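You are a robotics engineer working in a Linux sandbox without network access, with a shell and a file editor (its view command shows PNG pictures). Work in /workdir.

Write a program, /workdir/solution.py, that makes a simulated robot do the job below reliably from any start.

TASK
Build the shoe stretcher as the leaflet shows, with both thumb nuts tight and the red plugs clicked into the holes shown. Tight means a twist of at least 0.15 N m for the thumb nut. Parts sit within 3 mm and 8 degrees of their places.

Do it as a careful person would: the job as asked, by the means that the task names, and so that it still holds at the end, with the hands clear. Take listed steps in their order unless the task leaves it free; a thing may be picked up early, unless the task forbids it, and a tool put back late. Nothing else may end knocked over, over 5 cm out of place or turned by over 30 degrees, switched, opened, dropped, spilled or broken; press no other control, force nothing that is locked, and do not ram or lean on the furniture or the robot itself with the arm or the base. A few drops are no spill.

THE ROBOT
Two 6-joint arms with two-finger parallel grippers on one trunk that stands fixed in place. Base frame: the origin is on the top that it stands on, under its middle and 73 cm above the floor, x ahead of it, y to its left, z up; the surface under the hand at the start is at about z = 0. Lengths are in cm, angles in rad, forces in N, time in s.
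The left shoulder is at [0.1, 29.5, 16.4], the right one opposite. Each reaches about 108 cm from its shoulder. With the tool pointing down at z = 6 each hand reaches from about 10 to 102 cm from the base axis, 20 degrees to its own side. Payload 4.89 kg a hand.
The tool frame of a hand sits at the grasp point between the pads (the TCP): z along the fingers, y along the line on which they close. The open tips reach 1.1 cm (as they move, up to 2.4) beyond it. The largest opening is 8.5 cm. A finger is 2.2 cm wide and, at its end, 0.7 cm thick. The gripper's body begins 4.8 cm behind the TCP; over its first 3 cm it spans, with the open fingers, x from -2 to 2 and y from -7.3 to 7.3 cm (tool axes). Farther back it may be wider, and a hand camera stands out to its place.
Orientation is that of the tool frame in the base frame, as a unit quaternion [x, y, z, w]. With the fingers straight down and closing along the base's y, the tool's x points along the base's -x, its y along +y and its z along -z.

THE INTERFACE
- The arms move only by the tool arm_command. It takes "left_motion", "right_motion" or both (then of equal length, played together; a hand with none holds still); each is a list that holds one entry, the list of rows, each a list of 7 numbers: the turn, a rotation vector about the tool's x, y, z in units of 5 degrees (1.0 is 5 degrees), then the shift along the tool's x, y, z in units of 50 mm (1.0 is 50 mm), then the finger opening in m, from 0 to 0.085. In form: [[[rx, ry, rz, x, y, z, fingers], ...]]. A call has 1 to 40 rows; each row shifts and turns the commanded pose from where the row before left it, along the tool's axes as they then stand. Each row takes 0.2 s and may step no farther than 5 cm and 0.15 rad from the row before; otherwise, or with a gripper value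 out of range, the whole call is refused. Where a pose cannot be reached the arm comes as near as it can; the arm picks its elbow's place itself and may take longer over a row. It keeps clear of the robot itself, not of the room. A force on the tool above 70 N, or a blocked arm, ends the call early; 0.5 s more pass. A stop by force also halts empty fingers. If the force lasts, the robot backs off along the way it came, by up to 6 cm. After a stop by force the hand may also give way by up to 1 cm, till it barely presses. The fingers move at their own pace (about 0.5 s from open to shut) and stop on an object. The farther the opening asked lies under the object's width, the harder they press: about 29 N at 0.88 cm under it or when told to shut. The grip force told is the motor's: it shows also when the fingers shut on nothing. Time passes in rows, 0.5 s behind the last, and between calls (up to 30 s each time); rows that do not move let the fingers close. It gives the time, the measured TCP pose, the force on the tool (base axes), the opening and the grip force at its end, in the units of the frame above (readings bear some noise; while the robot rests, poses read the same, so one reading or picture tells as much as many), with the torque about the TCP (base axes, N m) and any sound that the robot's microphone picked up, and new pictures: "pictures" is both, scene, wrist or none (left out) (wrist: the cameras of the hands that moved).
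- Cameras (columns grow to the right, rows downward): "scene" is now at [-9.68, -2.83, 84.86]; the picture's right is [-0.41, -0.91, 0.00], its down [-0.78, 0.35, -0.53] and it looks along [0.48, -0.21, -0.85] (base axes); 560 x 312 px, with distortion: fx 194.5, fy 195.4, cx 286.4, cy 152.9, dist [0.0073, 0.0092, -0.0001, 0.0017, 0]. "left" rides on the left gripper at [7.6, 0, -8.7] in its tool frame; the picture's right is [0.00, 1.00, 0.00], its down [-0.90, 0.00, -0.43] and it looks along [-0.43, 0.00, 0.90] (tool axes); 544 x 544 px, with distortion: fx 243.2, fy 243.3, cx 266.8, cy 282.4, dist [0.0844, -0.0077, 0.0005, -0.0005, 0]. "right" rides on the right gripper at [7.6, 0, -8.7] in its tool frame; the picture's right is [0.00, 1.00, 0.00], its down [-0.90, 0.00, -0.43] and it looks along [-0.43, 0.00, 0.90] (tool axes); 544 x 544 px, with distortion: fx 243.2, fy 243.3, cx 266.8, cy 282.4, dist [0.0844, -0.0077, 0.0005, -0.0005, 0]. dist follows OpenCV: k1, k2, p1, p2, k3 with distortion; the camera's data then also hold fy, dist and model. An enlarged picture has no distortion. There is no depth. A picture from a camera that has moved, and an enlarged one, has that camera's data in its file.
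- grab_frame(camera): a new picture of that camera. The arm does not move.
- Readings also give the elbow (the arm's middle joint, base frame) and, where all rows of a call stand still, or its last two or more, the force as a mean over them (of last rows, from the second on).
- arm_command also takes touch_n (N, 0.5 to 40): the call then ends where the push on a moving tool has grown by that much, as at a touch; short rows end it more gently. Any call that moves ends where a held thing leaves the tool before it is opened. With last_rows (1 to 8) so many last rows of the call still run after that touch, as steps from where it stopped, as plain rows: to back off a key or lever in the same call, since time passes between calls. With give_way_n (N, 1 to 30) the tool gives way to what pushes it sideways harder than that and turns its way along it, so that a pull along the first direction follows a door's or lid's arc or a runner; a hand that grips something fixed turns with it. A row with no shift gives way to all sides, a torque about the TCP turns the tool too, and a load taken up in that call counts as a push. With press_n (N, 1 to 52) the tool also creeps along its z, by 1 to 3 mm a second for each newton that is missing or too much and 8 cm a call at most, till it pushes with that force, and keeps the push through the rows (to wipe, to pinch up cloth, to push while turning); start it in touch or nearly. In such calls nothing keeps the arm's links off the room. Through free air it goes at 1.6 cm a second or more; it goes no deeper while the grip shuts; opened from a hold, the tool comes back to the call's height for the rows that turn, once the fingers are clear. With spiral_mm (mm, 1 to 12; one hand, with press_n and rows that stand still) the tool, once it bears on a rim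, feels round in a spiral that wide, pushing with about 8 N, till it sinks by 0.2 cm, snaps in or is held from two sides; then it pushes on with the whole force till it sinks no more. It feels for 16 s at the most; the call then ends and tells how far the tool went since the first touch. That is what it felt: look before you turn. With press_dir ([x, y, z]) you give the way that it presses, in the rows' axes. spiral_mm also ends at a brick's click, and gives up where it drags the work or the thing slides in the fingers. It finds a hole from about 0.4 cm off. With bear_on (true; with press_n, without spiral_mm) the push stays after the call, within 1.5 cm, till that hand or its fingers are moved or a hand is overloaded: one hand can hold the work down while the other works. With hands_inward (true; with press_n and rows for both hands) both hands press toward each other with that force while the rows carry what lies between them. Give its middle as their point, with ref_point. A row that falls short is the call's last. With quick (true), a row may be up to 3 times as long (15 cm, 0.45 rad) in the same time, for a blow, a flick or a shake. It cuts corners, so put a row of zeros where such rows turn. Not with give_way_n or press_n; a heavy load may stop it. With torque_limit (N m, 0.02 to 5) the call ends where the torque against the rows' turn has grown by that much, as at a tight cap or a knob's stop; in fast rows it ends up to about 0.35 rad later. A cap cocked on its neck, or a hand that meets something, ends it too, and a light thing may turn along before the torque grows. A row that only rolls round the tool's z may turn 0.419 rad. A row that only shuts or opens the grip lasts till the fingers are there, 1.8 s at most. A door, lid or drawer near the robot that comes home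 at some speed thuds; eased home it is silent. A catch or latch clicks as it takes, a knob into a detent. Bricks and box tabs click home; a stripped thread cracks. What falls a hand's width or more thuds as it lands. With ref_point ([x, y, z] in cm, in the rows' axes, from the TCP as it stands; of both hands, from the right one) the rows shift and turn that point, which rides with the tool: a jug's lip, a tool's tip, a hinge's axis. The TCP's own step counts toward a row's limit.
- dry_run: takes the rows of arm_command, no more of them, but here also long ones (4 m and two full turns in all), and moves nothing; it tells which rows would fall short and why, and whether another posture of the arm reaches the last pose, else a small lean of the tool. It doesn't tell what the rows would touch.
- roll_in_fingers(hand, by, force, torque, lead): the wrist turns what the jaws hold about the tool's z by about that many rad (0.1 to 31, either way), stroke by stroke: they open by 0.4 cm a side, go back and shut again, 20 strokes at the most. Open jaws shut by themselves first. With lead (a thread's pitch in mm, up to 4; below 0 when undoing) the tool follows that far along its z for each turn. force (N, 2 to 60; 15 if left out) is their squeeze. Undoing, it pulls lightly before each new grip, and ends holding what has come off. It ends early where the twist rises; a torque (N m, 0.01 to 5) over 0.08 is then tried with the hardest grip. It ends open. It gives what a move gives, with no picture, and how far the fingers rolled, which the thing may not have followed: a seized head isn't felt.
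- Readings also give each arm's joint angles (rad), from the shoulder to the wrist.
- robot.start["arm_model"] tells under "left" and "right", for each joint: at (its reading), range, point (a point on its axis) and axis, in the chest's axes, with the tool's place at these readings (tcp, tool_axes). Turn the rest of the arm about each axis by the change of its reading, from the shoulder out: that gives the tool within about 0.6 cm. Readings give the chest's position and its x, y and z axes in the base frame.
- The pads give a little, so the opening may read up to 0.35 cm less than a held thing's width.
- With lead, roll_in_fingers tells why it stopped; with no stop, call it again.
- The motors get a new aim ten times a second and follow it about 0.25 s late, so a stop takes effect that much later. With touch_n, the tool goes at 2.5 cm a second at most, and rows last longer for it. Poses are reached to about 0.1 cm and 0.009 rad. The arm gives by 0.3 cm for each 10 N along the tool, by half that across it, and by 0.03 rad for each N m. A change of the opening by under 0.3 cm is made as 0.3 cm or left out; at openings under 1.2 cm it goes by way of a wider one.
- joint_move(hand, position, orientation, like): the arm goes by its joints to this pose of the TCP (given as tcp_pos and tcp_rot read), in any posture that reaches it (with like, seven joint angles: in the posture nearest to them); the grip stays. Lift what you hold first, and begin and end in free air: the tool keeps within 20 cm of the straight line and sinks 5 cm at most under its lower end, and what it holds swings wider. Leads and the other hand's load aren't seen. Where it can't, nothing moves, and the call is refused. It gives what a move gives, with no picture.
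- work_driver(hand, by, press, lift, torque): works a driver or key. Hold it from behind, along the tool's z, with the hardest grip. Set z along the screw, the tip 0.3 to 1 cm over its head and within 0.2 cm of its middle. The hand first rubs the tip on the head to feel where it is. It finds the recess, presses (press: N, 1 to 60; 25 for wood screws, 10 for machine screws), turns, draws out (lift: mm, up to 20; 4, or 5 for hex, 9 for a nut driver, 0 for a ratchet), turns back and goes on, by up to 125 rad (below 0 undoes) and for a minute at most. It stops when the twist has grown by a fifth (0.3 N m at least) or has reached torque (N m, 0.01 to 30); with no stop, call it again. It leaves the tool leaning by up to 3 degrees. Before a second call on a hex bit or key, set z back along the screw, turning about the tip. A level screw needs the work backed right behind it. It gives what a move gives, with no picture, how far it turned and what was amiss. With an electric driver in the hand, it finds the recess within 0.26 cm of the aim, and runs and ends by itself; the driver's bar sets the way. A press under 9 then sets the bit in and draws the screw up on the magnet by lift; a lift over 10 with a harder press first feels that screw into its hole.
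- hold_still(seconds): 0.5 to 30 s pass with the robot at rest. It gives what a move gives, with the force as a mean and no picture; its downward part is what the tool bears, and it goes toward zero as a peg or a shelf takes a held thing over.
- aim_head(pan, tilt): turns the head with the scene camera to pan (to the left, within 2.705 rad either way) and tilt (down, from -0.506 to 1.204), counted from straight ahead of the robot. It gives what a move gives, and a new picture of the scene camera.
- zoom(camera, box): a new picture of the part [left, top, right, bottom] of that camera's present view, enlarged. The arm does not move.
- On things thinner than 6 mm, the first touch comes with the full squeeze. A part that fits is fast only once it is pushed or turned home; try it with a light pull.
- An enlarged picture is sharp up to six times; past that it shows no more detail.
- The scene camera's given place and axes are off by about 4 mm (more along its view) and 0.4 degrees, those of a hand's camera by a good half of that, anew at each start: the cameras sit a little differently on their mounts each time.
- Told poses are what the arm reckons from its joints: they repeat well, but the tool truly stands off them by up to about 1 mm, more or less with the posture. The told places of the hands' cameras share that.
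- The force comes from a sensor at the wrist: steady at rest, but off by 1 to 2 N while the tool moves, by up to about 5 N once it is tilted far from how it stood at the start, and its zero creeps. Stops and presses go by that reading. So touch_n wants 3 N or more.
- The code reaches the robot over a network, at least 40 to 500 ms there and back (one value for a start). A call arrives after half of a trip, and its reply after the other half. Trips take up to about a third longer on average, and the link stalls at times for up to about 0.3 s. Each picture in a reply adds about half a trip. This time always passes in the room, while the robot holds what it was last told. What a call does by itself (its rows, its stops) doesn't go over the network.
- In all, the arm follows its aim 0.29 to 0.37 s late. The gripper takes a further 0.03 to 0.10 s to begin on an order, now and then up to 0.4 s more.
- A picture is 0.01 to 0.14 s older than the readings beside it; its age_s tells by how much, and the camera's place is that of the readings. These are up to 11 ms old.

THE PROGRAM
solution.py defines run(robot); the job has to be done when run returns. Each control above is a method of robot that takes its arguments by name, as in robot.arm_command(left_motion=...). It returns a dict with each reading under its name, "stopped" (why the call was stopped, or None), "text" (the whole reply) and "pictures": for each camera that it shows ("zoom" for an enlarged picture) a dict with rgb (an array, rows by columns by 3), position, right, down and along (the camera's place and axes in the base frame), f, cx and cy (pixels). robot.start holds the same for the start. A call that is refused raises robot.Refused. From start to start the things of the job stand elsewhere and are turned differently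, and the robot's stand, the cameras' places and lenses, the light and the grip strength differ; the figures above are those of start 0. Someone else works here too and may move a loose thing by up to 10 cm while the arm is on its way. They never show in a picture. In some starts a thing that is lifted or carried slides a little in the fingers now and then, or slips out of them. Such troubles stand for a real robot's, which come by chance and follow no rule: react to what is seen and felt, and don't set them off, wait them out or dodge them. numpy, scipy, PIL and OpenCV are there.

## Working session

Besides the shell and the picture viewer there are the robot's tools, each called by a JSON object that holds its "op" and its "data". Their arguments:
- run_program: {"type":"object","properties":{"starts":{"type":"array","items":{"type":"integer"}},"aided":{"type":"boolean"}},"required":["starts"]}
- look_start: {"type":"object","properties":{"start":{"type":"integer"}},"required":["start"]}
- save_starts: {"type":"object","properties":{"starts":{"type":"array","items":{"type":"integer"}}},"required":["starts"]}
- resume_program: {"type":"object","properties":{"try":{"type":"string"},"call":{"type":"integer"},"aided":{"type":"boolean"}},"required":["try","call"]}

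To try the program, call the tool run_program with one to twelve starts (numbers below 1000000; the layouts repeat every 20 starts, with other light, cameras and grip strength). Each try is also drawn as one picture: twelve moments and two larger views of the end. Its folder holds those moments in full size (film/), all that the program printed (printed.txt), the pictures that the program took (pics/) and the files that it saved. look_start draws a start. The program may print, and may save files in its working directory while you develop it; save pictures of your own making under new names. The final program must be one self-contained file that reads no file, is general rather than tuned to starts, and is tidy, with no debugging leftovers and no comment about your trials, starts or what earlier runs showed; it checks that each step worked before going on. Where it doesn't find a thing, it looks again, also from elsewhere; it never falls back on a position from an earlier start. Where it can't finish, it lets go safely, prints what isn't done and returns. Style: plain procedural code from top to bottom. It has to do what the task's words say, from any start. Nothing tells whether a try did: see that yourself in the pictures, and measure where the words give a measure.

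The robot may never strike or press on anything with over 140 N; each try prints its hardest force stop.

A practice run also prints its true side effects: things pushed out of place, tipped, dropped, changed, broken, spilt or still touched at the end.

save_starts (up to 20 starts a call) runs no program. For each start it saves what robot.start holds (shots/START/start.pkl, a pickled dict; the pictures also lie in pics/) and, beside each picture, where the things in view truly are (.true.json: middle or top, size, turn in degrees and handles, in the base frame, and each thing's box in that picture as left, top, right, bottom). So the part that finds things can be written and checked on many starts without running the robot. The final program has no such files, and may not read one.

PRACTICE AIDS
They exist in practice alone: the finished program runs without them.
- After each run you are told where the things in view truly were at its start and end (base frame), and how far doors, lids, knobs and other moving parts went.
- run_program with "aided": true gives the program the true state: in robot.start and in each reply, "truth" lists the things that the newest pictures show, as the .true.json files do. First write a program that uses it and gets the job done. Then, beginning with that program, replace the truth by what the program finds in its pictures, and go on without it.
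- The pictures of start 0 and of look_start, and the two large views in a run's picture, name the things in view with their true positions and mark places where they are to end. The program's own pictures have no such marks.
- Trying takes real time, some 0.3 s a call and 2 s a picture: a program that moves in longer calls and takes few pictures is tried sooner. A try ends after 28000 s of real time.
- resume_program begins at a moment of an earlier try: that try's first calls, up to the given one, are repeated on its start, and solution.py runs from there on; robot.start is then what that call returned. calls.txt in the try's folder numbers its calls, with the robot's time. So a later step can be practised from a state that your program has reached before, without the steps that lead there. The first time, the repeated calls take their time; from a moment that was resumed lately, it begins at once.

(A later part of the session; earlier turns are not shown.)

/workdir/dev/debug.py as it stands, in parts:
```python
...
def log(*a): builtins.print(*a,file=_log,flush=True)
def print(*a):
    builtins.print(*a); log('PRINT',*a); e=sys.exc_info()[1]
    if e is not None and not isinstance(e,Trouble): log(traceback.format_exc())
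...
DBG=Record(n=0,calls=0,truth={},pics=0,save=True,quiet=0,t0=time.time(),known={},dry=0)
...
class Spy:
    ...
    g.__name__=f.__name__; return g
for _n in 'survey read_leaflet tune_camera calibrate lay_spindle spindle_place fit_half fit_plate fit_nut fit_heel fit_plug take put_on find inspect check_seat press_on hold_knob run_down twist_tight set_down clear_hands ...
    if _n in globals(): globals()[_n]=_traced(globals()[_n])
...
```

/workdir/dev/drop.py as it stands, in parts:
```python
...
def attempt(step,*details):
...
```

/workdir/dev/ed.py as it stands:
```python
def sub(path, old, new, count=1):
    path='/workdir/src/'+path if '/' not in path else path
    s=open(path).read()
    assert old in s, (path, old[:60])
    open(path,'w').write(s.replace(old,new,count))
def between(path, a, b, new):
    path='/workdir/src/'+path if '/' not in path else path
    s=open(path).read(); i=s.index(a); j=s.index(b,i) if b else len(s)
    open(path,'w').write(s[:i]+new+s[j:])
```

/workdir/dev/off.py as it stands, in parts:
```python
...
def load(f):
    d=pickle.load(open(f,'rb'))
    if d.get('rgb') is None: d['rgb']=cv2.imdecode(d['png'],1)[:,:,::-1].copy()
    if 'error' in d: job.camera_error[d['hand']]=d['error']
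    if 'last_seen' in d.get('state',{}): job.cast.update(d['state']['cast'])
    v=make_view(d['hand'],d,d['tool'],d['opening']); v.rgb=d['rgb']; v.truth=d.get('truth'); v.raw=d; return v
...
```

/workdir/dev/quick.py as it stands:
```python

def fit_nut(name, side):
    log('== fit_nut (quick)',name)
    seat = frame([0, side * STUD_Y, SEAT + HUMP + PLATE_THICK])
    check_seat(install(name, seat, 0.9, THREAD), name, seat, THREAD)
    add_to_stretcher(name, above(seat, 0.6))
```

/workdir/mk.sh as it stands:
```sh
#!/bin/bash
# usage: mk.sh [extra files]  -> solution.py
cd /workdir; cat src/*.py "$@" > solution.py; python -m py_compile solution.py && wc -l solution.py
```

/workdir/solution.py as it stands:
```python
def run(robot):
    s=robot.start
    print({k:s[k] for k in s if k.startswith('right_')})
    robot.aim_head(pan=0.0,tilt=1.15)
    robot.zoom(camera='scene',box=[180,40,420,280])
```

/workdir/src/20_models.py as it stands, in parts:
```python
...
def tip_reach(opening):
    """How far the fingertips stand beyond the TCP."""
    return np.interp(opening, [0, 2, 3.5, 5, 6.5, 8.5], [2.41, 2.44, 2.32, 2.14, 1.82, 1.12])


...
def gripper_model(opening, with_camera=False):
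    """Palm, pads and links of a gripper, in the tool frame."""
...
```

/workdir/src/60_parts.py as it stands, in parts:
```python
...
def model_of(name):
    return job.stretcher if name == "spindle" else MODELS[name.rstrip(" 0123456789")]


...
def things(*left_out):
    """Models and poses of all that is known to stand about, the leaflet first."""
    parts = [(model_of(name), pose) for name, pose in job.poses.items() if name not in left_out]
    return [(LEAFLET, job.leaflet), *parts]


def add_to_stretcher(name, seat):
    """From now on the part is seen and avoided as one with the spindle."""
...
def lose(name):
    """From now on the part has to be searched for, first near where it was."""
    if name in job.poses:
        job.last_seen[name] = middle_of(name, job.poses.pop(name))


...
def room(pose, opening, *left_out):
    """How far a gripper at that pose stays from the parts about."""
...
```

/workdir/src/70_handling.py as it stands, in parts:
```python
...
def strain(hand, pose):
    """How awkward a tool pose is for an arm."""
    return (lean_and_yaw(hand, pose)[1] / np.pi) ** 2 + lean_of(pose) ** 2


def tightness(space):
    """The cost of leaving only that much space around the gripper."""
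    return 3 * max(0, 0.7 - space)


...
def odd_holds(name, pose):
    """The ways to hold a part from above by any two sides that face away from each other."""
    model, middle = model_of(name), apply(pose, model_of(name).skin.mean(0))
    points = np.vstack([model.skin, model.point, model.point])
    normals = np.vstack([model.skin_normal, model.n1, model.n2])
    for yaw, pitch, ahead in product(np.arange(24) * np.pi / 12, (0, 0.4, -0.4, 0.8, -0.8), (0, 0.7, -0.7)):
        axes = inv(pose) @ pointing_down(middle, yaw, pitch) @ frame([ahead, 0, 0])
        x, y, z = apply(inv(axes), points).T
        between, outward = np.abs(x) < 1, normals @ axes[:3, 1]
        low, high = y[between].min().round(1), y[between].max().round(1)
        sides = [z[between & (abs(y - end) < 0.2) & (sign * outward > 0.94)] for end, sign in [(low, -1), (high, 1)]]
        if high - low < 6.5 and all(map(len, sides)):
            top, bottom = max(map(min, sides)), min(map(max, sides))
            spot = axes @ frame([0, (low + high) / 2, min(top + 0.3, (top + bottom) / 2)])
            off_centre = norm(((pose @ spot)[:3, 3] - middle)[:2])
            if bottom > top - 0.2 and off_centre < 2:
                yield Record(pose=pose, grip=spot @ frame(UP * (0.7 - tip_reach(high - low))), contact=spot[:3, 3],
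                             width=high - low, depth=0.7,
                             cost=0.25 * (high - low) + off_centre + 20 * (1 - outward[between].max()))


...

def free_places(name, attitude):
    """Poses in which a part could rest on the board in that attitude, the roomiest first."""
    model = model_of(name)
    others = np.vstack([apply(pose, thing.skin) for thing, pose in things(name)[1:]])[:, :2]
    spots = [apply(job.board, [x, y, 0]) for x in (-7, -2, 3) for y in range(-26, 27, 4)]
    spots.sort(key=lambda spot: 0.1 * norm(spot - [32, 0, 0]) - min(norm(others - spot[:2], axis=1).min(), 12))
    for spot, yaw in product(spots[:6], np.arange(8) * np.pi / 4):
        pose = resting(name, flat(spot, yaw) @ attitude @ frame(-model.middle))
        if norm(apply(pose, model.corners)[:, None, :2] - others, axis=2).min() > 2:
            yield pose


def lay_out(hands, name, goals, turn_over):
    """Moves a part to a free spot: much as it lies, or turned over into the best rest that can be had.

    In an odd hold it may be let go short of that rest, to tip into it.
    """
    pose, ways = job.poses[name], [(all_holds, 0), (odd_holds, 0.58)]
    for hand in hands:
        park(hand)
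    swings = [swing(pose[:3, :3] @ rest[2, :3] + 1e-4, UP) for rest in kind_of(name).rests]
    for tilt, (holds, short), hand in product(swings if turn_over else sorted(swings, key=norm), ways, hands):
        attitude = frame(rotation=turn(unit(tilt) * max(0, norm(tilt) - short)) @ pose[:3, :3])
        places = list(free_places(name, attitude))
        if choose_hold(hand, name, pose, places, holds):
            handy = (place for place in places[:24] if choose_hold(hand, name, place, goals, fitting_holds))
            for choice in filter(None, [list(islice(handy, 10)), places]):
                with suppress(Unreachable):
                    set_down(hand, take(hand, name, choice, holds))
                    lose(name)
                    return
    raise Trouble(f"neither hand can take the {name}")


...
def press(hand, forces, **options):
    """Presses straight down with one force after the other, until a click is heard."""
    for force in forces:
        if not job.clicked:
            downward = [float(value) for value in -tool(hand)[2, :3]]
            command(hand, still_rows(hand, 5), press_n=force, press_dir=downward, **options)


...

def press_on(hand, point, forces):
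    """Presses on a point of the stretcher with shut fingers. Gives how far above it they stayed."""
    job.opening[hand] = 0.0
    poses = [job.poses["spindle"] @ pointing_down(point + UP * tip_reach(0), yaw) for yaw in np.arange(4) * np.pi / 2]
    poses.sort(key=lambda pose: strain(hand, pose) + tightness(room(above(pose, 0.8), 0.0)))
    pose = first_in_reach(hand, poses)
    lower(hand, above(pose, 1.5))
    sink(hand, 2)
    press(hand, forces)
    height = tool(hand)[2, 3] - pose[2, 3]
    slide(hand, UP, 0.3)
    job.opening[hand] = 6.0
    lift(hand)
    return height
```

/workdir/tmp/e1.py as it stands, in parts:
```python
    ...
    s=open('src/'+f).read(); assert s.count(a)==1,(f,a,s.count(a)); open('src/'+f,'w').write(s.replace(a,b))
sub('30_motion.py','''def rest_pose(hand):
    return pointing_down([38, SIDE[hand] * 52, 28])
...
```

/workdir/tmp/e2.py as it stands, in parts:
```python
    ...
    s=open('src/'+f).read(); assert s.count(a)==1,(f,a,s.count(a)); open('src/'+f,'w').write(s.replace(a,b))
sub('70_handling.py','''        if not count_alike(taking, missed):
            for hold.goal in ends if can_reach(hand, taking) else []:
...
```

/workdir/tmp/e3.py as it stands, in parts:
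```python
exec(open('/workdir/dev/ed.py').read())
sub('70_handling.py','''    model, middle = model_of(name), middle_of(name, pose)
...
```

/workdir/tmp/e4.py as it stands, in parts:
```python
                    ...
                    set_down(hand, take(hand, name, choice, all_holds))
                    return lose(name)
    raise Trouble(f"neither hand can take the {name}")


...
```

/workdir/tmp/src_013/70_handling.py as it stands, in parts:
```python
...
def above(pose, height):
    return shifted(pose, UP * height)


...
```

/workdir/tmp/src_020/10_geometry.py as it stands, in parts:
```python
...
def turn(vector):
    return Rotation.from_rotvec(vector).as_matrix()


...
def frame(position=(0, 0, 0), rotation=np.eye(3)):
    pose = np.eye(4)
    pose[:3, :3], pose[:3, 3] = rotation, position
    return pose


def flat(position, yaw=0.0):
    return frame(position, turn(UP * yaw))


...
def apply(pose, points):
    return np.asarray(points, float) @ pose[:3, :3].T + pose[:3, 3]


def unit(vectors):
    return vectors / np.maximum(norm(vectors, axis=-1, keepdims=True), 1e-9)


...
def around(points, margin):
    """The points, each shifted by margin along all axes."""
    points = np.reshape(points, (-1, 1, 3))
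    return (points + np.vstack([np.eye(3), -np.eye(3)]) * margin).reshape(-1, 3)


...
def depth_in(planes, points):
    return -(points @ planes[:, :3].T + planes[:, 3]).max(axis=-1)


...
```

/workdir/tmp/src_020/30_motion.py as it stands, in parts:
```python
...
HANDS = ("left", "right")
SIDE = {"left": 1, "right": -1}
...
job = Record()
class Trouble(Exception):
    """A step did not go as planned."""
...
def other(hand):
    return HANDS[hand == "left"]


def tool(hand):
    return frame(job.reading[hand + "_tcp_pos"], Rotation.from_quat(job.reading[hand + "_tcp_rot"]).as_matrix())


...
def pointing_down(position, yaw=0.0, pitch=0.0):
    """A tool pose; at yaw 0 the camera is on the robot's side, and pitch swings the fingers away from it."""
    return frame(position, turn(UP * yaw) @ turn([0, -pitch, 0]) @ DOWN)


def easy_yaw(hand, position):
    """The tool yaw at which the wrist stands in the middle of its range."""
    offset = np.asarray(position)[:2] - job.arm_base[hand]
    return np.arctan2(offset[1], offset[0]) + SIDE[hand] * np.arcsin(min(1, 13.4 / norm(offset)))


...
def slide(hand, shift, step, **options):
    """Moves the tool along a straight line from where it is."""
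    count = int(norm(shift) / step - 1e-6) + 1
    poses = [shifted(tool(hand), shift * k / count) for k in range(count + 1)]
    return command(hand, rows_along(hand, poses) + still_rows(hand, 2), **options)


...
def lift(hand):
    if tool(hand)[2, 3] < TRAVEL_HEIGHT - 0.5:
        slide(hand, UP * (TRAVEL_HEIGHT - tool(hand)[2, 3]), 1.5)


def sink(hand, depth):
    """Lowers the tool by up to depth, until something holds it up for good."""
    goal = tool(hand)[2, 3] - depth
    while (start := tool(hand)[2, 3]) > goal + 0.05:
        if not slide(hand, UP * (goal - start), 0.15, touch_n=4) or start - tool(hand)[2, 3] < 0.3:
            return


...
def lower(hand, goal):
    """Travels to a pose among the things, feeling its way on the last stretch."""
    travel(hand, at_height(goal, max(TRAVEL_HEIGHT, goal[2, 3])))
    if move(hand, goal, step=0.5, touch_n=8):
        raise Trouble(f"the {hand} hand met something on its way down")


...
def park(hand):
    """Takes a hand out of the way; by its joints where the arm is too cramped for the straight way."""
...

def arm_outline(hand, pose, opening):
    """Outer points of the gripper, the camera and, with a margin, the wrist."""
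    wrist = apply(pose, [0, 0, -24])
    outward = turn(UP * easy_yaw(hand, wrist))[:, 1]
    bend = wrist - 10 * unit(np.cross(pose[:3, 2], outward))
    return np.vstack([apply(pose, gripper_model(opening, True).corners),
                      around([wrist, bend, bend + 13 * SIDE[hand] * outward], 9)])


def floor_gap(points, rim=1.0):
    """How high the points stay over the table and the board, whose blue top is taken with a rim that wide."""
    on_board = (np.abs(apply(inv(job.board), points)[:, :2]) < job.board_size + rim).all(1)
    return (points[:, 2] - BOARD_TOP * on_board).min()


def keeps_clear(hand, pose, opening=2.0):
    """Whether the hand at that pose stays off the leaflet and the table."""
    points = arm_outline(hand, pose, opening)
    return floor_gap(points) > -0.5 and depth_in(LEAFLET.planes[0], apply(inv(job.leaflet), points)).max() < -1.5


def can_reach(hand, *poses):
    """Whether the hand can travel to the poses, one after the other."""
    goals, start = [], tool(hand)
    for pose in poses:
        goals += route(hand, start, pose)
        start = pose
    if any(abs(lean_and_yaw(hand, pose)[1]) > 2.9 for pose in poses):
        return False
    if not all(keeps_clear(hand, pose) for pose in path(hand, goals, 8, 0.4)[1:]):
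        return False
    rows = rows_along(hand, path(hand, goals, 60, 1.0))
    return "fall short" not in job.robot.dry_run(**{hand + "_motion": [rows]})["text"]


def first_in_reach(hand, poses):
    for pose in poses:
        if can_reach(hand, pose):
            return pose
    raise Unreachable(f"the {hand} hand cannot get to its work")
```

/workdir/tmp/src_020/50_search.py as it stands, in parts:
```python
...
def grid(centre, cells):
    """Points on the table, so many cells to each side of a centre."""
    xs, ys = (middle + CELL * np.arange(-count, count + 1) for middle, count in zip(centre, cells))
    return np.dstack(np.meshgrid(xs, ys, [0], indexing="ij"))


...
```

```bash
cd /workdir && python - <<'E'
exec(open('dev/ed.py').read())
between('30_motion.py','def arm_outline','def floor_gap','''def wrist_joints(hand, pose):
    """Points along the middle of the wrist, from the tool's axis to the end of the forearm."""
    wrist = apply(pose, [0, 0, -24])
    outward = turn(UP * easy_yaw(hand, wrist))[:, 1]
    bend = wrist - 10 * unit(np.cross(pose[:3, 2], outward))
    return np.array([wrist, *(bend + length * SIDE[hand] * outward for length in (0, 6.5, 13))])


''')
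between('30_motion.py','def keeps_clear','def can_reach','''def keeps_clear(hand, pose, opening=2.0):
    """Whether the hand at that pose stays off the leaflet and the table, and its wrist off the parts as well."""
    joints = wrist_joints(hand, pose)
    points = np.vstack([apply(pose, gripper_model(opening, True).corners), around(joints, 9)])
    if floor_gap(points) < -0.5 or depth_in(LEAFLET.planes[0], apply(inv(job.leaflet), points)).max() > -1.5:
        return False
    return all(norm(apply(place, model.corners) - joints[:, None], axis=2).min() > 10.5 for model, place in things())


''')
sub('70_handling.py','high - low < 6.5','high - low < 5.6')
sub('70_handling.py','''def free_places(name, attitude):''','''def touch(hand, spot):
    """Sets the shut fingertips down on the origin of a pose. Gives the height that the tool should then have."""
    job.opening[hand] = 0.0
    poses = [spot @ pointing_down(UP * tip_reach(0), yaw) for yaw in np.arange(4) * np.pi / 2]
    poses.sort(key=lambda pose: strain(hand, pose) + tightness(room(above(pose, 0.8), 0.0)))
    pose = first_in_reach(hand, poses)
    lower(hand, above(pose, 1.5))
    sink(hand, 2)
    return pose[2, 3]


def lift_fingertips(hand):
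    slide(hand, UP, 0.3)
    job.opening[hand] = 6.0
    lift(hand)


def drag_clear(hands, name):
    """Drags a part away from the things that leave the fingers no room, pressing lightly on its top."""
    points = apply(job.poses[name], model_of(name).skin)
    board = apply(above(job.board, BOARD_TOP), grid([0, 0], job.board_size // CELL)[::2, ::2].reshape(-1, 3))
    others = np.vstack([board, *(apply(pose, thing.skin) for thing, pose in things(name)[1:])])
    middle = points.mean(0)
    offsets = (middle - others[others[:, 2] > points[:, 2].min() + 0.3]) * [1, 1, 0]
    away = unit((offsets / (norm(offsets, axis=1, keepdims=True) + 0.5) ** 4).sum(0))
    top = points[norm((points - middle)[:, :2], axis=1) < 1.2, 2].max()
    for hand in hands:
        with suppress(Unreachable):
            park(other(hand))
            touch(hand, flat([*middle[:2], top], np.arctan2(away[1], away[0])))
            slide(hand, 3 * away, 0.2, press_n=6)
            lift_fingertips(hand)
            return lose(name)
    raise Trouble(f"neither hand can get at the {name}")


def free_places(name, attitude):''')
sub('70_handling.py','''    In an odd hold it may be let go short of that rest, to tip into it.
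''','''    In an odd hold it may be let go short of that rest, to tip into it. With no hold at all it is dragged.
''')
sub('70_handling.py','''                    lose(name)
                    return
    raise Trouble(f"neither hand can take the {name}")
''','''                    return lose(name)
    return drag_clear(hands, name)
''')
between('70_handling.py','def press_on','', '''def press_on(hand, point, forces):
    """Presses on a point of the stretcher with shut fingers. Gives how far above it they stayed."""
    level = touch(hand, job.poses["spindle"] @ frame(point))
    press(hand, forces)
    height = tool(hand)[2, 3] - level
    lift_fingertips(hand)
    return height
''')
sub('dev/debug.py',"put_aside poke'","put_aside drag_clear'")
E
cat > dev/resume.py <<'E'

# resume from a saved moment (development only): PLAN = {start: (try folder, last picture number, steps)}
import glob
def run(robot):
    folder,number,steps=PLAN[DBG.start]
    first=pickle.load(open(f'/workdir/shots/{DBG.start}/start.pkl','rb'))
    spy=Spy(robot); now=robot.start; spy.start=first
    job.robot,job.reading,job.clicked=spy,now,False
    job.opening,job.load={h:now[h+'_grip_width'] for h in HANDS},dict.fromkeys(HANDS)
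    job.camera_error,job.mount={}, {}
    for k in range(1,number+1):
        d=pickle.load(open(f'/workdir/runs/{folder}/v{k:03d}.pkl','rb')); job.camera_error[d['hand']]=d['error']; job.mount[d['hand']]=d['mount']
    st=d['state']; job.cast,job.board,job.board_size,job.leaflet,job.arm_base=st['cast'],st['board'],st['board_size'],st['leaflet'],st['arm_base']
    job.stretcher=MODELS['spindle']; job.seats={}; job.poses={}; job.tried=[]; job.last_seen=st['last_seen']; job.retries=0
    for n,s in st['seats'].items(): job.poses[n]=s; add_to_stretcher(n,s)
    job.poses=dict(st['poses'])
    try:
        for step,*details in steps: attempt(globals()[step],*details)
        print('resumed steps done')
    except Trouble as t: print('FAILED',t)
    finally: log('END',f'[{time.time()-DBG.t0:.0f}s]',DBG.calls,'calls',DBG.dry,'dry')
E
for s in 612:360 616:316 602:339 614:339; do f=runs/022_start${s%:*}/log.txt; n=${s#*:}; sed -n "$((n-5)),$((n))p" $f | cut -c1-140; echo; done; grep -n "lay_out nut 2" -B5 runs/022_start611/log.txt | sed -n 8,13p | cut -c1-140
```

```text
== inspect left plate [707s]
   #285 t516 R 17  [ 40.84 -17.86  63.  ] y0.0 F[-0.89, -1.25, 0.71] T[0.15, 0.0, -0.02] w6.05 g0.0 
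   #287 t521 L 19  [ 38.83 -17.98  15.28] y-49.9 F[0.81, -1.32, 0.13] T[0.11, 0.1, -0.01] w1.61 g0.1 
  jdg078 v[83] plate q 0.91 [ 33.96 -12.04   2.77] yaw 117.6 lean [-1.2 35.2] | moved [-0.02 -0.06  0.04] [-0.  -0.   0.1] | true-fit [ 0.05
   choose_hold fitting_holds left plate at [ 33.96 -12.04   2.77] yaw 117.6 lean [-1.2 35.2] 2 goals (0s) -> None
== lay_out plate False [714s]

== inspect right plate [646s]
   #253 t528 L 18  [40.82 17.8  63.01] y-0.1 F[-0.81, -0.28, 0.57] T[0.09, -0.01, -0.02] w1.64 g0.2 
   #255 t533 R 19  [40.01 11.62 13.52] y107.5 F[0.48, 0.23, -0.04] T[0.05, 0.04, 0.0] w6.0 g0.1 
  jdg066 v[71] plate q 0.89 [42.31  4.2   1.  ] yaw 90.3 lean [0. 0.] | moved [-0.    0.09  0.  ] [ 0. -0.  0.] | true-fit [ 0.09 -0.    0.0
   choose_hold fitting_holds right plate at [42.31  4.2   1.  ] yaw 90.3 lean [-0. -0.] 2 goals (0s) -> None
== lay_out plate False [654s]

== inspect left plate [648s]
   #265 t442 R 16  [ 40.86 -18.08  63.02] y-0.1 F[-0.54, -0.65, 0.32] T[0.06, 0.03, 0.01] w1.61 g0.1 
   #267 t447 L 21  [ 29.92 -24.96  16.46] y-59.3 F[0.56, -0.1, -0.18] T[-0.07, 0.12, 0.01] w6.0 g0.1 
  jdg073 v[75] plate q 0.88 [ 26.18 -18.23   3.99] yaw 85.9 lean [ 0.  -0.1] | moved [ 0.11 -0.06  0.  ] [-0.1 -0.   0.1] | true-fit [-0.08 
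   choose_hold fitting_holds left plate at [ 26.18 -18.23   3.99] yaw 85.9 lean [-0. -0.] 2 goals (0s) -> None
== lay_out plate False [655s]

      > stops so far: 1, the hardest at 70 N
   #212 t370 L 19  [ 42.8  -10.2   14.13] y-42.5 F[0.26, -1.27, 0.96] T[0.11, 0.05, 0.02] w6.05 g0.1 
      > stops so far: 1, the hardest at 70 N
  jdg056 v[60] plate q 0.84 [37.06 -4.81  1.48] yaw 90.4 lean [19.9  0. ] | moved [-0.04  0.05  0.01] [ 0.1 -0.2  0.2] | true-fit [ 0.04  0.
   choose_hold fitting_holds left plate at [37.06 -4.81  1.48] yaw 90.4 lean [19.9  0. ] 2 goals (0s) -> None
== lay_out plate False [481s]

485-== inspect left nut 2 [1374s]
486-   #385 t824 R 17  [ 40.94 -18.06  62.93] y-0.2 F[-0.58, 0.01, 0.04] T[0.0, -0.02, -0.02] w3.34 g0.1 
487-   #387 t831 L 22  [ 30.52 -33.59  13.94] y-62.4 F[0.02, -1.22, -0.1] T[0.19, 0.05, 0.01] w1.1 g0.1 
488-  jdg105 v[106] nut q 0.86 [ 26.96 -27.1    2.4 ] yaw -176.0 lean [-0. -0.] FLIP | moved [ 0.06 -0.09  0.  ] [ 0. -0. -0.] | true-fit [-
489-   choose_hold fitting_holds left nut 2 at [ 26.96 -27.1    2.4 ] yaw -176.0 lean [ 0. -0.] FLIP 12 goals (0s) -> None
490:== lay_out nut 2 True [1383s]
```

```bash
cd /workdir && cat > dev/plan.py <<'E'
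PLAN={612:('022_start612',83,[('fit_plate',)]),616:('022_start616',71,[('fit_plate',)]),602:('022_start602',75,[('fit_plate',)]),614:('022_start614',60,[('fit_plate',)]),
611:('022_start611',106,[('fit_nut','nut 2',-1)])}
E
./mk.sh dev/debug.py dev/quick.py dev/resume.py dev/plan.py
```

```text
1979 solution.py
```

{"op": "resume_program", "data": {"try": "022_start616", "call": 255, "aided": true}}

```text
start 616: the program ran to its end; ended at 1091 s after 281 calls; force stops 0; side effects: none; picture: runs/025_start616/film.png
truly, at the start (base frame, cm): stretcher spindle middle [23.8, -2.4, 4.0], turned 71.0 degrees; left wooden toe half middle [29.8, 25.9, 3.1], turned -86.0 degrees; right wooden toe half middle [28.4, -34.6, 3.1], turned -120.0 degrees; brass hinge plate middle [42.5, 7.0, 1.9], turned -90.0 degrees; wooden heel block middle [45.6, -0.7, 3.1], turned -53.0 degrees; thumb nut middle [36.1, 4.3, 1.7], turned 92.0 degrees; thumb nut middle [44.7, 26.0, 1.7], turned -89.0 degrees; red bunion plug middle [40.5, -24.4, 3.0], turned -90.0 degrees; red bunion plug middle [40.5, -29.0, 3.0], turned -90.0 degrees; red bunion plug middle [40.5, -33.6, 3.0], turned -90.0 degrees; stretcher leaflet middle [61.2, -3.5, 13.3], turned -89.0 degrees; drilled plug block middle [40.5, -29.0, 1.9], turned -90.0 degrees; blue work board middle [34.5, -3.0, 0.9], turned -90.0 degrees
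truly, at the end (base frame, cm): stretcher spindle middle [27.6, 1.3, 4.0], turned -88.0 degrees; left wooden toe half middle [30.4, -8.9, 3.5], turned -88.0 degrees; right wooden toe half middle [25.4, -9.1, 3.5], turned -89.0 degrees; brass hinge plate middle [41.4, 5.3, 1.2], turned 91.0 degrees; wooden heel block middle [44.7, 0.5, 3.1], turned -52.0 degrees; thumb nut middle [35.2, 5.3, 1.7], turned 93.0 degrees; thumb nut middle [43.4, 27.2, 1.7], turned -88.0 degrees; red bunion plug middle [40.1, -23.3, 3.0], turned -89.0 degrees; red bunion plug middle [40.2, -27.9, 3.0], turned -89.0 degrees; red bunion plug middle [40.3, -32.5, 3.0], turned -89.0 degrees; blue work board middle [33.7, -2.0, 0.9], turned -89.0 degrees; stretcher leaflet middle [61.2, -3.5, 13.3], turned -89.0 degrees; drilled plug block middle [40.2, -27.9, 1.9], turned -89.0 degrees
fit_plate: the fingers met something at the plate
fit_plate: the fingers met something at the plate
fit_plate: the fingers met something at the plate
fit_plate: the fingers met something at the plate
fit_plate: the fingers met something at the plate
fit_plate: the fingers met something at the plate
fit_plate: the fingers met something at the plate
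fit_plate: the fingers met something at the plate
FAILED fit_plate failed again and again
```

{"op": "resume_program", "data": {"try": "022_start612", "call": 287, "aided": true}}

```text
start 612: the program ran to its end; ended at 849 s after 161 calls; force stops 0; side effects: none; picture: runs/026_start612/film.png
truly, at the start (base frame, cm): stretcher spindle middle [27.3, -11.6, 4.0], turned 87.0 degrees; left wooden toe half middle [29.8, 25.9, 3.1], turned -86.0 degrees; right wooden toe half middle [29.5, -35.2, 3.1], turned -84.0 degrees; brass hinge plate middle [42.5, 7.0, 1.9], turned -90.0 degrees; wooden heel block middle [45.1, -2.3, 3.1], turned -73.0 degrees; thumb nut middle [35.5, -2.2, 1.7], turned -67.0 degrees; thumb nut middle [45.8, 30.0, 1.7], turned -165.0 degrees; red bunion plug middle [40.5, -24.4, 3.0], turned -90.0 degrees; red bunion plug middle [40.5, -29.0, 3.0], turned -90.0 degrees; red bunion plug middle [40.5, -33.6, 3.0], turned -90.0 degrees; stretcher leaflet middle [60.5, -3.0, 13.3], turned -90.0 degrees; drilled plug block middle [40.5, -29.0, 1.9], turned -90.0 degrees; blue work board middle [34.5, -3.0, 0.9], turned -90.0 degrees
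truly, at the end (base frame, cm): stretcher spindle middle [28.3, -2.4, 4.0], turned -89.0 degrees; left wooden toe half middle [30.8, -12.7, 3.5], turned -89.0 degrees; right wooden toe half middle [26.0, -12.8, 3.5], turned -90.0 degrees; brass hinge plate middle [28.4, -7.0, 5.8], turned 91.0 degrees; wooden heel block middle [45.1, -2.3, 3.1], turned -73.0 degrees; thumb nut middle [35.5, -2.2, 1.7], turned -68.0 degrees; thumb nut middle [45.8, 30.0, 1.7], turned -165.0 degrees; red bunion plug middle [40.5, -24.4, 3.0], turned -90.0 degrees; red bunion plug middle [40.5, -29.0, 3.0], turned -90.0 degrees; red bunion plug middle [40.5, -33.6, 3.0], turned -90.0 degrees; blue work board middle [34.5, -3.0, 0.9], turned -90.0 degrees; drilled plug block middle [40.5, -29.0, 1.9], turned -90.0 degrees; stretcher leaflet middle [60.5, -3.0, 13.3], turned -90.0 degrees
resumed steps done
```

```bash
cd /workdir; grep -v " dry " runs/025_start616/log.txt | cut -c1-240 | sed -n 8,95p; echo ------; grep -v " dry " runs/026_start612/log.txt | cut -c1-200 | grep -A9 "== drag_clear" | head -50
```

```text
== take right plate [481s]
== inspect right plate [481s]
   #5 t548 L 18  [40.9  18.01 62.96] y-0.2 F[-0.78, -0.03, 0.43] T[0.04, 0.0, -0.04] w1.64 g0.0 
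   #7 t554 R 19  [48.48  9.05 13.5 ] y38.3 F[0.78, 0.04, 0.23] T[0.05, 0.04, 0.0] w6.0 g0.1 
  jdg002 v[2] plate q 0.91 [42.32  4.2   1.  ] yaw 90.3 lean [0. 0.] | moved [0.02 0.11 0.  ] [ 0. -0. -0.] | true-fit [0.08 0.   0.05] yaw 90.0 tilt 180
   choose_hold fitting_holds right plate at [42.32  4.2   1.  ] yaw 90.3 lean [0. 0.] 2 goals (0s) -> None
== lay_out plate False [488s]
   #9 t559 R 19  [ 41.26 -17.91  63.11] y0.5 F[-0.42, -0.7, 0.79] T[0.06, 0.03, 0.01] w6.0 g0.0 
   choose_hold all_holds left plate at [42.32  4.2   1.  ] yaw 90.3 lean [0. 0.] 48 goals (0s) -> None
   choose_hold all_holds right plate at [42.32  4.2   1.  ] yaw 90.3 lean [0. 0.] 48 goals (0s) -> None
   choose_hold odd_holds left plate at [42.32  4.2   1.  ] yaw 90.3 lean [0. 0.] 48 goals (0s) -> None
   choose_hold odd_holds right plate at [42.32  4.2   1.  ] yaw 90.3 lean [0. 0.] 48 goals (0s) -> None
== drag_clear plate [493s]
   #11 t566 L 18  [42.31  4.18 12.28] y37.4 F[0.04, -0.63, 0.22] T[0.07, -0.06, 0.0] w0.0 g28.5 
   #12 t571 L 17 {'touch_n': 8} [42.4   4.16  5.29] y37.5 F[-0.28, -0.42, 0.35] T[0.03, -0.03, 0.0] w0.0 g28.0 
   #13 t574 L 16 {'touch_n': 4} [42.4   4.19  3.7 ] y37.5 F[-0.3, -0.6, 1.0] T[0.11, -0.05, -0.02] w0.0 g25.1 stopped in row 14 (left hand): TOUCH
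   #14 t576 L 5 {'touch_n': 4} [42.4   4.19  3.69] y37.5 F[-0.3, -0.3, 1.1] T[0.05, -0.06, -0.01] w0.0 g25.2 stopped in row 3 (left hand): TOUCH
   #15 t580 L 17 {'press_n': 6} [41.02  5.88  3.7 ] y36.9 F[11.37, -24.66, 5.25] T[-0.3, -0.28, -0.28] w0.0 g28.1 
   #16 t583 L 6  [40.62  6.56  4.2 ] y37.5 F[0.29, -2.55, -1.1] T[0.1, 0.04, -0.03] w0.0 g28.0 
   #17 t585 L 8  [40.58  6.56 12.3 ] y37.5 F[-0.48, -0.76, -0.19] T[0.13, -0.06, 0.0] w6.04 g0.1 
== find plate [534s]
   #19 t589 L 10  [44.06 10.13 22.07] y0.0 F[-0.5, -0.35, 0.83] T[0.03, -0.07, -0.02] w6.04 g0.2 
  search v[3] nut 1 (0s): 0.47 [35.17  5.25  0.81] yaw -0.2 lean [-0.3 -0.4] ; 0.46 [43.34 27.21  0.83] yaw -1.8 lean [-0.  -0.8] ; 0.31 [27.34  6.34  1.  ] yaw -0.5 lean [0. 0.]  | true-fit [0.03 0.05 0.19] yaw 93.0 tilt 0
  search v[4] nut 1 (0s): 0.63 [35.15  5.33  0.79] yaw 0.0 lean [-0.  -0.1]  | true-fit [ 0.05 -0.03  0.21] yaw 93.0 tilt 0
  jdg003 v[5] spindle q 0.54 [27.73 -3.18  1.02] yaw -87.8 lean [-0.3  0.8] | moved [-0.84 -0.7   0.02] [-0.8 -0.2  1. ] | true-fit [ 0.   -0.03  0.05] yaw -88.0 tilt 0
   #24 t594 L 7  [43.94 -1.82 21.96] y0.0 F[-0.01, -0.29, 0.49] T[-0.08, -0.03, 0.02] w6.04 g0.1 
  search v[6] stand (0s): 0.26 [49.56 16.66  1.11] yaw 3.1 lean [-0.1 -0.4] ; 0.24 [49.64 17.02  0.97] yaw -178.8 lean [ 0.  -0.3] ; 0.23 [49.4  18.27  0.99] yaw 1.5 lean [-0.  -0.2] 
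  search v[7] stand (0s): 0.31 [48.6  16.01  1.  ] yaw 1.2 lean [ 0.1 -1. ] ; 0.28 [48.76 18.32  0.97] yaw 1.4 lean [0.1 0.6] ; 0.27 [48.85 13.51  1.  ] yaw -179.0 lean [-0.1  0.2] 
  search v[8] stand (0s): 0.24 [48.71  2.54  0.99] yaw -178.9 lean [-0.1  0.1] ; 0.21 [51.75  2.97  1.  ] yaw 1.3 lean [0.  0.2] ; 0.15 [49.13  1.35  0.99] yaw 37.9 lean [-0. -0.] 
  jdg004 v[9] spindle q 0.55 [27.7  -3.2   1.02] yaw -87.9 lean [-0.3  1.3] | moved [ 0.03 -0.08  0.02] [-1.4 -0.3 -0.1] | true-fit [-0.   -0.01  0.05] yaw -88.0 tilt 0
  search v[3, 6] plate (1s): 0.76 [41.44  5.33  0.94] yaw 91.3 lean [-1.1 -0.2] ; 0.76 [41.44  5.33  0.94] yaw 91.3 lean [-1.1 -0.2] ; 0.71 [41.44  5.33  0.94] yaw 91.3 lean [-1.1 -0.2]  | true-fit [-0.04 -0.03  0.11] yaw 91.0 tilt 180
  best005 v[3, 6] plate q 0.76 [41.44  5.33  0.94] yaw 91.3 lean [-1.1 -0.2] | moved [0. 0. 0.] [ 0. -0. -0.] | true-fit [-0.04 -0.03  0.11] yaw 91.0 tilt 180
   #30 t602 L 9  [47.92  1.52 13.34] y-30.6 F[0.18, 0.03, 0.05] T[0.0, -0.04, 0.0] w6.04 g0.0 
   #33 t606 L 7  [40.13  6.12 12.24] y-31.1 F[-0.12, -0.53, 0.21] T[0.17, 0.03, 0.0] w6.04 g0.2 
   #36 t610 L 13  [40.19  4.36 12.34] y38.0 F[-0.08, 0.07, 0.21] T[-0.04, -0.03, -0.01] w6.04 g0.1 
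  search v[10, 11, 12] plate (3s): 0.81 [41.47  5.37  1.03] yaw 91.4 lean [-0.2  0.1] ; 0.81 [41.47  5.37  1.03] yaw 91.4 lean [-0.2  0.1] ; 0.66 [41.47  5.37  1.03] yaw 91.4 lean [-0.2  0.1]  | true-fit [-0.07 -0.07  0.02] yaw 91.0 tilt 18
  best006 v[10, 11, 12] plate q 0.81 [41.47  5.37  1.03] yaw 91.4 lean [-0.2  0.1] | moved [0. 0. 0.] [0. 0. 0.] | true-fit [-0.07 -0.07  0.02] yaw 91.0 tilt 180
== take left plate [561s]
== inspect left plate [561s]
   #39 t618 L 13  [47.97  1.56 13.42] y-30.5 F[-0.34, -0.07, 0.0] T[0.05, -0.07, -0.02] w6.04 g0.0 
  jdg007 v[13] plate q 0.93 [41.49  5.37  1.  ] yaw 91.4 lean [0. 0.] | moved [ 0.   -0.02 -0.  ] [-0. -0.  0.] | true-fit [-0.09 -0.07  0.05] yaw 91.0 tilt 180
   choose_hold fitting_holds left plate at [41.49  5.37  1.  ] yaw 91.4 lean [-0.  0.] 2 goals (1s) -> tool [41.49  5.37  3.43] yaw -178.6 lean [-0.  0.] FLIP w 2.8 open 4.6 goal tool [28.44 -4.    8.01] yaw -178.8 lean [-0.  0.] FLIP
   #43 t622 L 9  [41.49  5.33 12.23] y1.3 F[-0.06, -0.19, 0.1] T[0.07, 0.0, -0.01] w4.64 g0.1 
   #44 t627 L 18 {'touch_n': 8} [41.51  5.28  4.45] y1.7 F[-0.18, -0.41, 0.45] T[0.1, -0.05, -0.02] w4.64 g0.1 
  jdg008 v[13, 14] plate q 0.92 [41.49  5.38  1.01] yaw -88.6 lean [ 0.9 -0.1] | moved [-0.    0.    0.01] [ 0.1  0.9 -0. ] | true-fit [-0.09 -0.07  0.04] yaw 91.0 tilt 180
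  jdg009 v[14] plate q 0.90 [41.49  5.38  1.  ] yaw -88.6 lean [ 0.9 -0.2] | moved [ 0.    0.01 -0.01] [ 0.1 -0.  -0. ] | true-fit [-0.09 -0.08  0.05] yaw 91.0 tilt 180
   #46 t629 L 3  [41.51  5.39  4.34] y1.3 F[0.1, -0.33, 0.51] T[0.08, 0.02, -0.02] w4.64 g0.1 
   #47 t631 L 4 {'touch_n': 6} [41.48  5.39  3.85] y1.1 F[-0.4, -0.4, 2.0] T[0.03, -0.08, 0.0] w4.64 g0.0 stopped in row 3 (left hand): TOUCH
PRINT fit_plate: the fingers met something at the plate
== clear_hands [577s]
   #48 t634 L 8  [41.5   5.41 12.29] y1.1 F[-0.74, -0.12, -0.02] T[0.02, -0.11, -0.01] w4.64 g0.0 
== fit_plate [579s]
== find plate [579s]
   #50 t636 L 7  [43.98 11.35 22.03] y0.0 F[-0.22, 0.5, 1.29] T[0.0, 0.0, 0.0] w4.64 g0.0 
  jdg010 v[16] spindle q 0.54 [27.72 -3.15  1.01] yaw -87.8 lean [-0.3  0.9] | moved [-0.03 -0.04  0.01] [-0.9 -0.2  0.1] | true-fit [ 0.   -0.06  0.06] yaw -88.0 tilt 0
   #54 t641 L 7  [44.01 -0.61 21.93] y0.0 F[-0.14, -0.04, 1.09] T[-0.13, -0.02, 0.04] w4.64 g0.0 
  jdg011 v[18] spindle q 0.56 [27.69 -3.19  1.03] yaw -87.8 lean [-0.5  1.2] | moved [ 0.04 -0.08  0.03] [-1.2 -0.4  0. ] | true-fit [ 0.01 -0.04  0.06] yaw -88.0 tilt 0
  search v[15, 17] plate (1s): 0.75 [41.44  5.35  0.91] yaw 91.4 lean [-1.2  0.1] ; 0.75 [41.44  5.35  0.91] yaw 91.4 lean [-1.2  0.1] ; 0.70 [41.44  5.35  0.91] yaw 91.4 lean [-1.4  0.1]  | true-fit [-0.04 -0.06  0.14] yaw 91.0 tilt 180
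  best012 v[15, 17] plate q 0.75 [41.44  5.35  0.91] yaw 91.4 lean [-1.2  0.1] | moved [ 0. -0.  0.] [ 0. -0. -0.] | true-fit [-0.04 -0.06  0.14] yaw 91.0 tilt 180
   #58 t646 L 9  [47.93  1.5  13.36] y-30.7 F[-0.03, -0.17, 0.19] T[-0.02, -0.02, -0.01] w4.64 g0.1 
   #61 t650 L 7  [40.07  6.11 12.27] y-30.7 F[-0.31, 0.11, -0.04] T[0.06, 0.0, -0.01] w4.64 g0.0 
   #64 t655 L 13  [40.19  4.43 12.27] y38.2 F[-0.27, -0.21, 0.21] T[0.13, -0.1, -0.02] w4.64 g0.0 
  search v[19, 20, 21] plate (3s): 0.78 [41.47  5.36  1.03] yaw 91.5 lean [-1.3  0.2] ; 0.78 [41.47  5.36  1.03] yaw 91.5 lean [-1.3  0.2] ; 0.70 [41.47  5.36  1.03] yaw 91.5 lean [-1.3  0.2]  | true-fit [-0.07 -0.06  0.02] yaw 91.0 tilt 18
  best013 v[19, 20, 21] plate q 0.78 [41.47  5.36  1.03] yaw 91.5 lean [-1.3  0.2] | moved [-0. -0.  0.] [ 0. -0. -0.] | true-fit [-0.07 -0.06  0.02] yaw 91.0 tilt 180
== inspect right spindle [602s]
   #66 t663 L 18  [41.21 18.13 62.99] y-0.2 F[-0.78, 0.17, 0.28] T[0.04, -0.04, -0.02] w4.64 g0.1 
   #68 t668 R 18  [33.02  4.69 16.15] y45.3 F[0.39, 0.42, 0.15] T[0.0, 0.05, 0.01] w6.0 g0.1 
  jdg014 v[22] spindle q 0.53 [27.62 -3.23  1.04] yaw -87.8 lean [-0.8  0.8] | moved [ 0.06 -0.14  0.04] [-0.8 -0.8  0.1] | true-fit [ 0.12 -0.01  0.07] yaw -88.0 tilt 0
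== take left plate [612s]
== inspect left plate [612s]
   #70 t674 R 18  [ 41.1  -17.91  63.07] y0.3 F[-0.21, -0.5, 0.7] T[0.02, 0.04, -0.01] w6.0 g0.0 
   #72 t679 L 18  [48.1   1.7  13.33] y-30.7 F[0.15, -0.26, 0.4] T[0.01, -0.01, 0.0] w4.64 g0.1 
  jdg015 v[23] plate q 0.93 [41.48  5.37  1.  ] yaw 91.4 lean [ 0. -0.] | moved [ 0.   -0.01 -0.  ] [-0.  -0.  -0.1] | true-fit [-0.08 -0.07  0.05] yaw 91.0 tilt 180
   choose_hold fitting_holds left plate at [41.48  5.37  1.  ] yaw 91.4 lean [ 0. -0.] 2 goals (1s) -> tool [41.48  5.37  3.43] yaw 1.4 lean [ 0. -0.] FLIP w 2.8 open 4.6 goal tool [27.66 -3.18  8.01] yaw -177.8 lean [0. 0.] FLIP
   #76 t686 L 24  [41.48  5.31 12.38] y-178.5 F[-0.14, -0.55, -0.04] T[0.12, -0.03, -0.01] w4.64 g0.2 
   #77 t691 L 19 {'touch_n': 8} [41.46  5.26  4.39] y-178.5 F[-0.01, 0.02, 0.48] T[-0.01, -0.02, -0.02] w4.64 g0.0 
  jdg016 v[23, 24] plate q 0.84 [41.47  5.36  1.03] yaw 91.4 lean [ 0.1 -0.4] | moved [-0.01  0.    0.03] [-0.4 -0.1 -0. ] | true-fit [-0.07 -0.06  0.02] yaw 91.0 tilt 180
  jdg017 v[24] plate q 0.84 [41.39  5.34  0.9 ] yaw 91.4 lean [0.  0.4] | moved [-0.02  0.09 -0.13] [0.8 0.  0. ] | true-fit [ 0.01 -0.04  0.15] yaw 91.0 tilt 180
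   #79 t694 L 3  [41.47  5.37  4.4 ] y-178.5 F[-0.21, -0.82, 0.4] T[0.12, -0.05, 0.0] w4.64 g0.2 
   #80 t695 L 3  [41.46  5.36  4.39] y-178.5 F[-0.15, -0.4, 0.32] T[0.05, 0.01, -0.01] w4.64 g0.1 
   #81 t697 L 4 {'touch_n': 6} [41.49  5.35  3.85] y-178.5 F[-0.4, -0.2, 1.5] T[0.04, -0.07, -0.02] w4.64 g0.2 stopped in row 3 (left hand): TOUCH
PRINT fit_plate: the fingers met something at the plate
== clear_hands [633s]
   #82 t700 L 8  [41.45  5.36 12.29] y-178.5 F[0.1, -0.27, 0.18] T[0.08, 0.06, -0.02] w4.64 g0.1 
== fit_plate [636s]
== find plate [636s]
   #84 t707 L 28  [43.99 11.33 22.03] y-0.0 F[-0.07, 0.1, 0.34] T[-0.01, 0.02, 0.02] w4.64 g0.1 
  jdg018 v[26] spindle q 0.55 [27.72 -3.16  1.01] yaw -87.8 lean [-0.2  0.8] | moved [-0.02  0.06  0.01] [-0.8 -0.2 -0.1] | true-fit [ 0.01 -0.04  0.06] yaw -88.0 tilt 0
------
== drag_clear plate [450s]
   #11 t553 R 17  [ 34.25 -12.23  12.32] y84.4 F[0.11, 0.13, 0.09] T[-0.01, -0.01, 0.0] w0.0 g28.0 
   #12 t556 R 12 {'touch_n': 8} [ 34.07 -12.13   7.71] y84.8 F[-0.76, -0.69, 0.5] T[0.13, -0.13, 0.02] w0.0 g28.1 
   #13 t560 R 16 {'touch_n': 4} [ 34.07 -12.11   5.79] y84.8 F[-0.06, -0.65, 2.32] T[0.06, -0.1, 0.03] w0.0 g27.8 
   #14 t564 R 17 {'press_n': 6} [ 37.06 -12.37   3.94] y84.8 F[-0.4, -0.59, 0.99] T[0.12, -0.09, 0.0] w0.0 g28.0 
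   #15 t566 R 6  [ 37.07 -12.36   4.97] y84.8 F[-1.03, -0.38, 0.54] T[0.05, -0.18, -0.01] w0.0 g28.2 
   #16 t568 R 7  [ 37.06 -12.35  12.34] y84.8 F[-0.7, -0.13, 0.57] T[-0.04, -0.05, -0.03] w6.05 g0.1 
== find plate [471s]
   #18 t572 R 16  [43.99 -6.06 21.98] y0.3 F[0.82, 0.52, 0.03] T[-0.08, 0.13, 0.01] w6.05 g0.0 
  jdg003 v[4] spindle q 0.62 [28.16 -6.89  1.02] yaw -89.1 lean [-0.4  1.1] | moved [-0.02 -0.12  0.02] [-1.1 -0.3 -0.1] | true-fit [ 0.15 -0.03  0.05] yaw -89.0 tilt 0
--
== drag_clear plate [506s]
   #43 t614 R 17  [ 34.02 -12.14  12.37] y84.8 F[-0.29, 0.26, 0.75] T[-0.03, -0.12, 0.01] w0.0 g28.5 
   #44 t617 R 12 {'touch_n': 8} [ 34.03 -12.13   7.74] y84.8 F[-0.72, -0.53, 0.92] T[0.04, -0.11, 0.01] w0.0 g28.4 
   #45 t621 R 16 {'touch_n': 4} [ 33.97 -12.13   5.83] y84.8 F[-0.51, -0.57, 2.98] T[0.09, -0.14, 0.03] w0.0 g28.4 
   #46 t625 R 17 {'press_n': 6} [ 36.94 -12.4    3.66] y84.8 F[-0.04, -0.49, 1.14] T[0.03, -0.02, 0.0] w0.0 g28.2 
   #47 t627 R 6  [ 37.   -12.43   4.64] y84.8 F[-0.66, -0.43, -0.21] T[0.11, -0.1, -0.01] w0.0 g28.2 
   #48 t630 R 8  [ 36.99 -12.42  12.33] y84.8 F[-0.68, -0.27, 0.65] T[-0.02, -0.12, -0.02] w6.07 g0.0 
== find plate [528s]
   #50 t634 R 16  [43.99 -6.16 22.  ] y-0.4 F[1.01, -0.16, -0.23] T[-0.03, 0.13, -0.02] w6.07 g0.1 
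  jdg009 v[13] spindle q 0.64 [28.18 -6.93  1.02] yaw -89.2 lean [-0.4  0.8] | moved [ 0.03 -0.06  0.02] [-0.8 -0.4 -0.1] | true-fit [0.13 0.01 0.06] yaw -89.0 tilt 0
--
== drag_clear plate [562s]
   #75 t675 R 17  [ 34.08 -12.47  12.34] y84.4 F[-0.49, -0.62, -0.46] T[0.11, -0.14, 0.02] w0.0 g27.2 
   #76 t678 R 12 {'touch_n': 8} [ 34.13 -12.16   7.75] y84.4 F[-1.31, -1.22, 0.48] T[0.15, -0.21, 0.03] w0.0 g27.1 
   #77 t682 R 16 {'touch_n': 4} [ 34.13 -12.15   5.79] y84.4 F[-1.04, -0.47, 0.49] T[0.04, -0.19, 0.0] w0.0 g26.7 
   #78 t686 R 17 {'press_n': 6} [ 37.18 -12.44   3.67] y84.4 F[-0.74, -0.11, 0.11] T[-0.02, -0.09, 0.01] w0.0 g27.1 
   #79 t688 R 6  [ 37.15 -12.43   4.63] y84.4 F[-0.81, -0.76, 0.18] T[0.08, -0.11, -0.01] w0.0 g26.9 
   #80 t690 R 8  [ 37.15 -12.44  12.33] y84.4 F[-0.61, -0.64, 0.58] T[0.1, -0.08, 0.0] w6.05 g0.1 
== find plate [580s]
   #82 t694 R 16  [43.92 -6.14 21.99] y0.4 F[0.35, -0.24, -0.39] T[0.01, 0.07, -0.01] w6.05 g0.1 
  jdg015 v[22] spindle q 0.66 [28.18 -6.93  1.02] yaw -89.3 lean [-0.3  1. ] | moved [ 0.05 -0.02  0.02] [-1.  -0.3  0. ] | true-fit [0.12 0.01 0.06] yaw -89.0 tilt 0
--
== drag_clear plate [614s]
   #107 t735 R 17  [ 34.23 -12.33  12.32] y84.1 F[-0.52, -0.42, 0.04] T[0.08, -0.13, 0.02] w0.0 g25.1 
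   #108 t738 R 12 {'touch_n': 8} [ 34.06 -12.16   7.7 ] y84.6 F[-0.62, -0.93, 0.52] T[0.1, -0.06, 0.03] w0.0 g24.8 
   #109 t742 R 16 {'touch_n': 4} [ 34.07 -12.13   5.75] y84.6 F[-0.09, -0.11, 1.43] T[0.02, -0.09, 0.03] w0.0 g24.9 
   #110 t747 R 17 {'press_n': 6} [ 37.13 -12.42   3.55] y84.6 F[-0.51, -0.73, 4.08] T[0.05, -0.13, 0.01] w0.0 g24.2 
   #111 t749 R 6  [ 37.01 -12.42   4.37] y84.6 F[-0.25, -0.38, 0.67] T[0.02, -0.05, -0.01] w0.0 g24.9 
   #112 t751 R 8  [ 37.06 -12.42  12.26] y84.6 F[-0.98, -0.64, -0.06] T[0.04, -0.14, -0.01] w6.05 g0.2 
== find plate [636s]
   #114 t755 R 16  [44.   -6.17 21.96] y0.1 F[0.56, 0.03, -0.64] T[-0.05, 0.12, 0.01] w6.05 g0.1 
  jdg021 v[31] spindle q 0.62 [28.16 -6.92  1.01] yaw -89.4 lean [-0.2 -0.1] | moved [ 0.01 -0.04  0.01] [ 0.1 -0.2 -0.1] | true-fit [0.19 0.01 0.06] yaw -89.0 tilt 0
```

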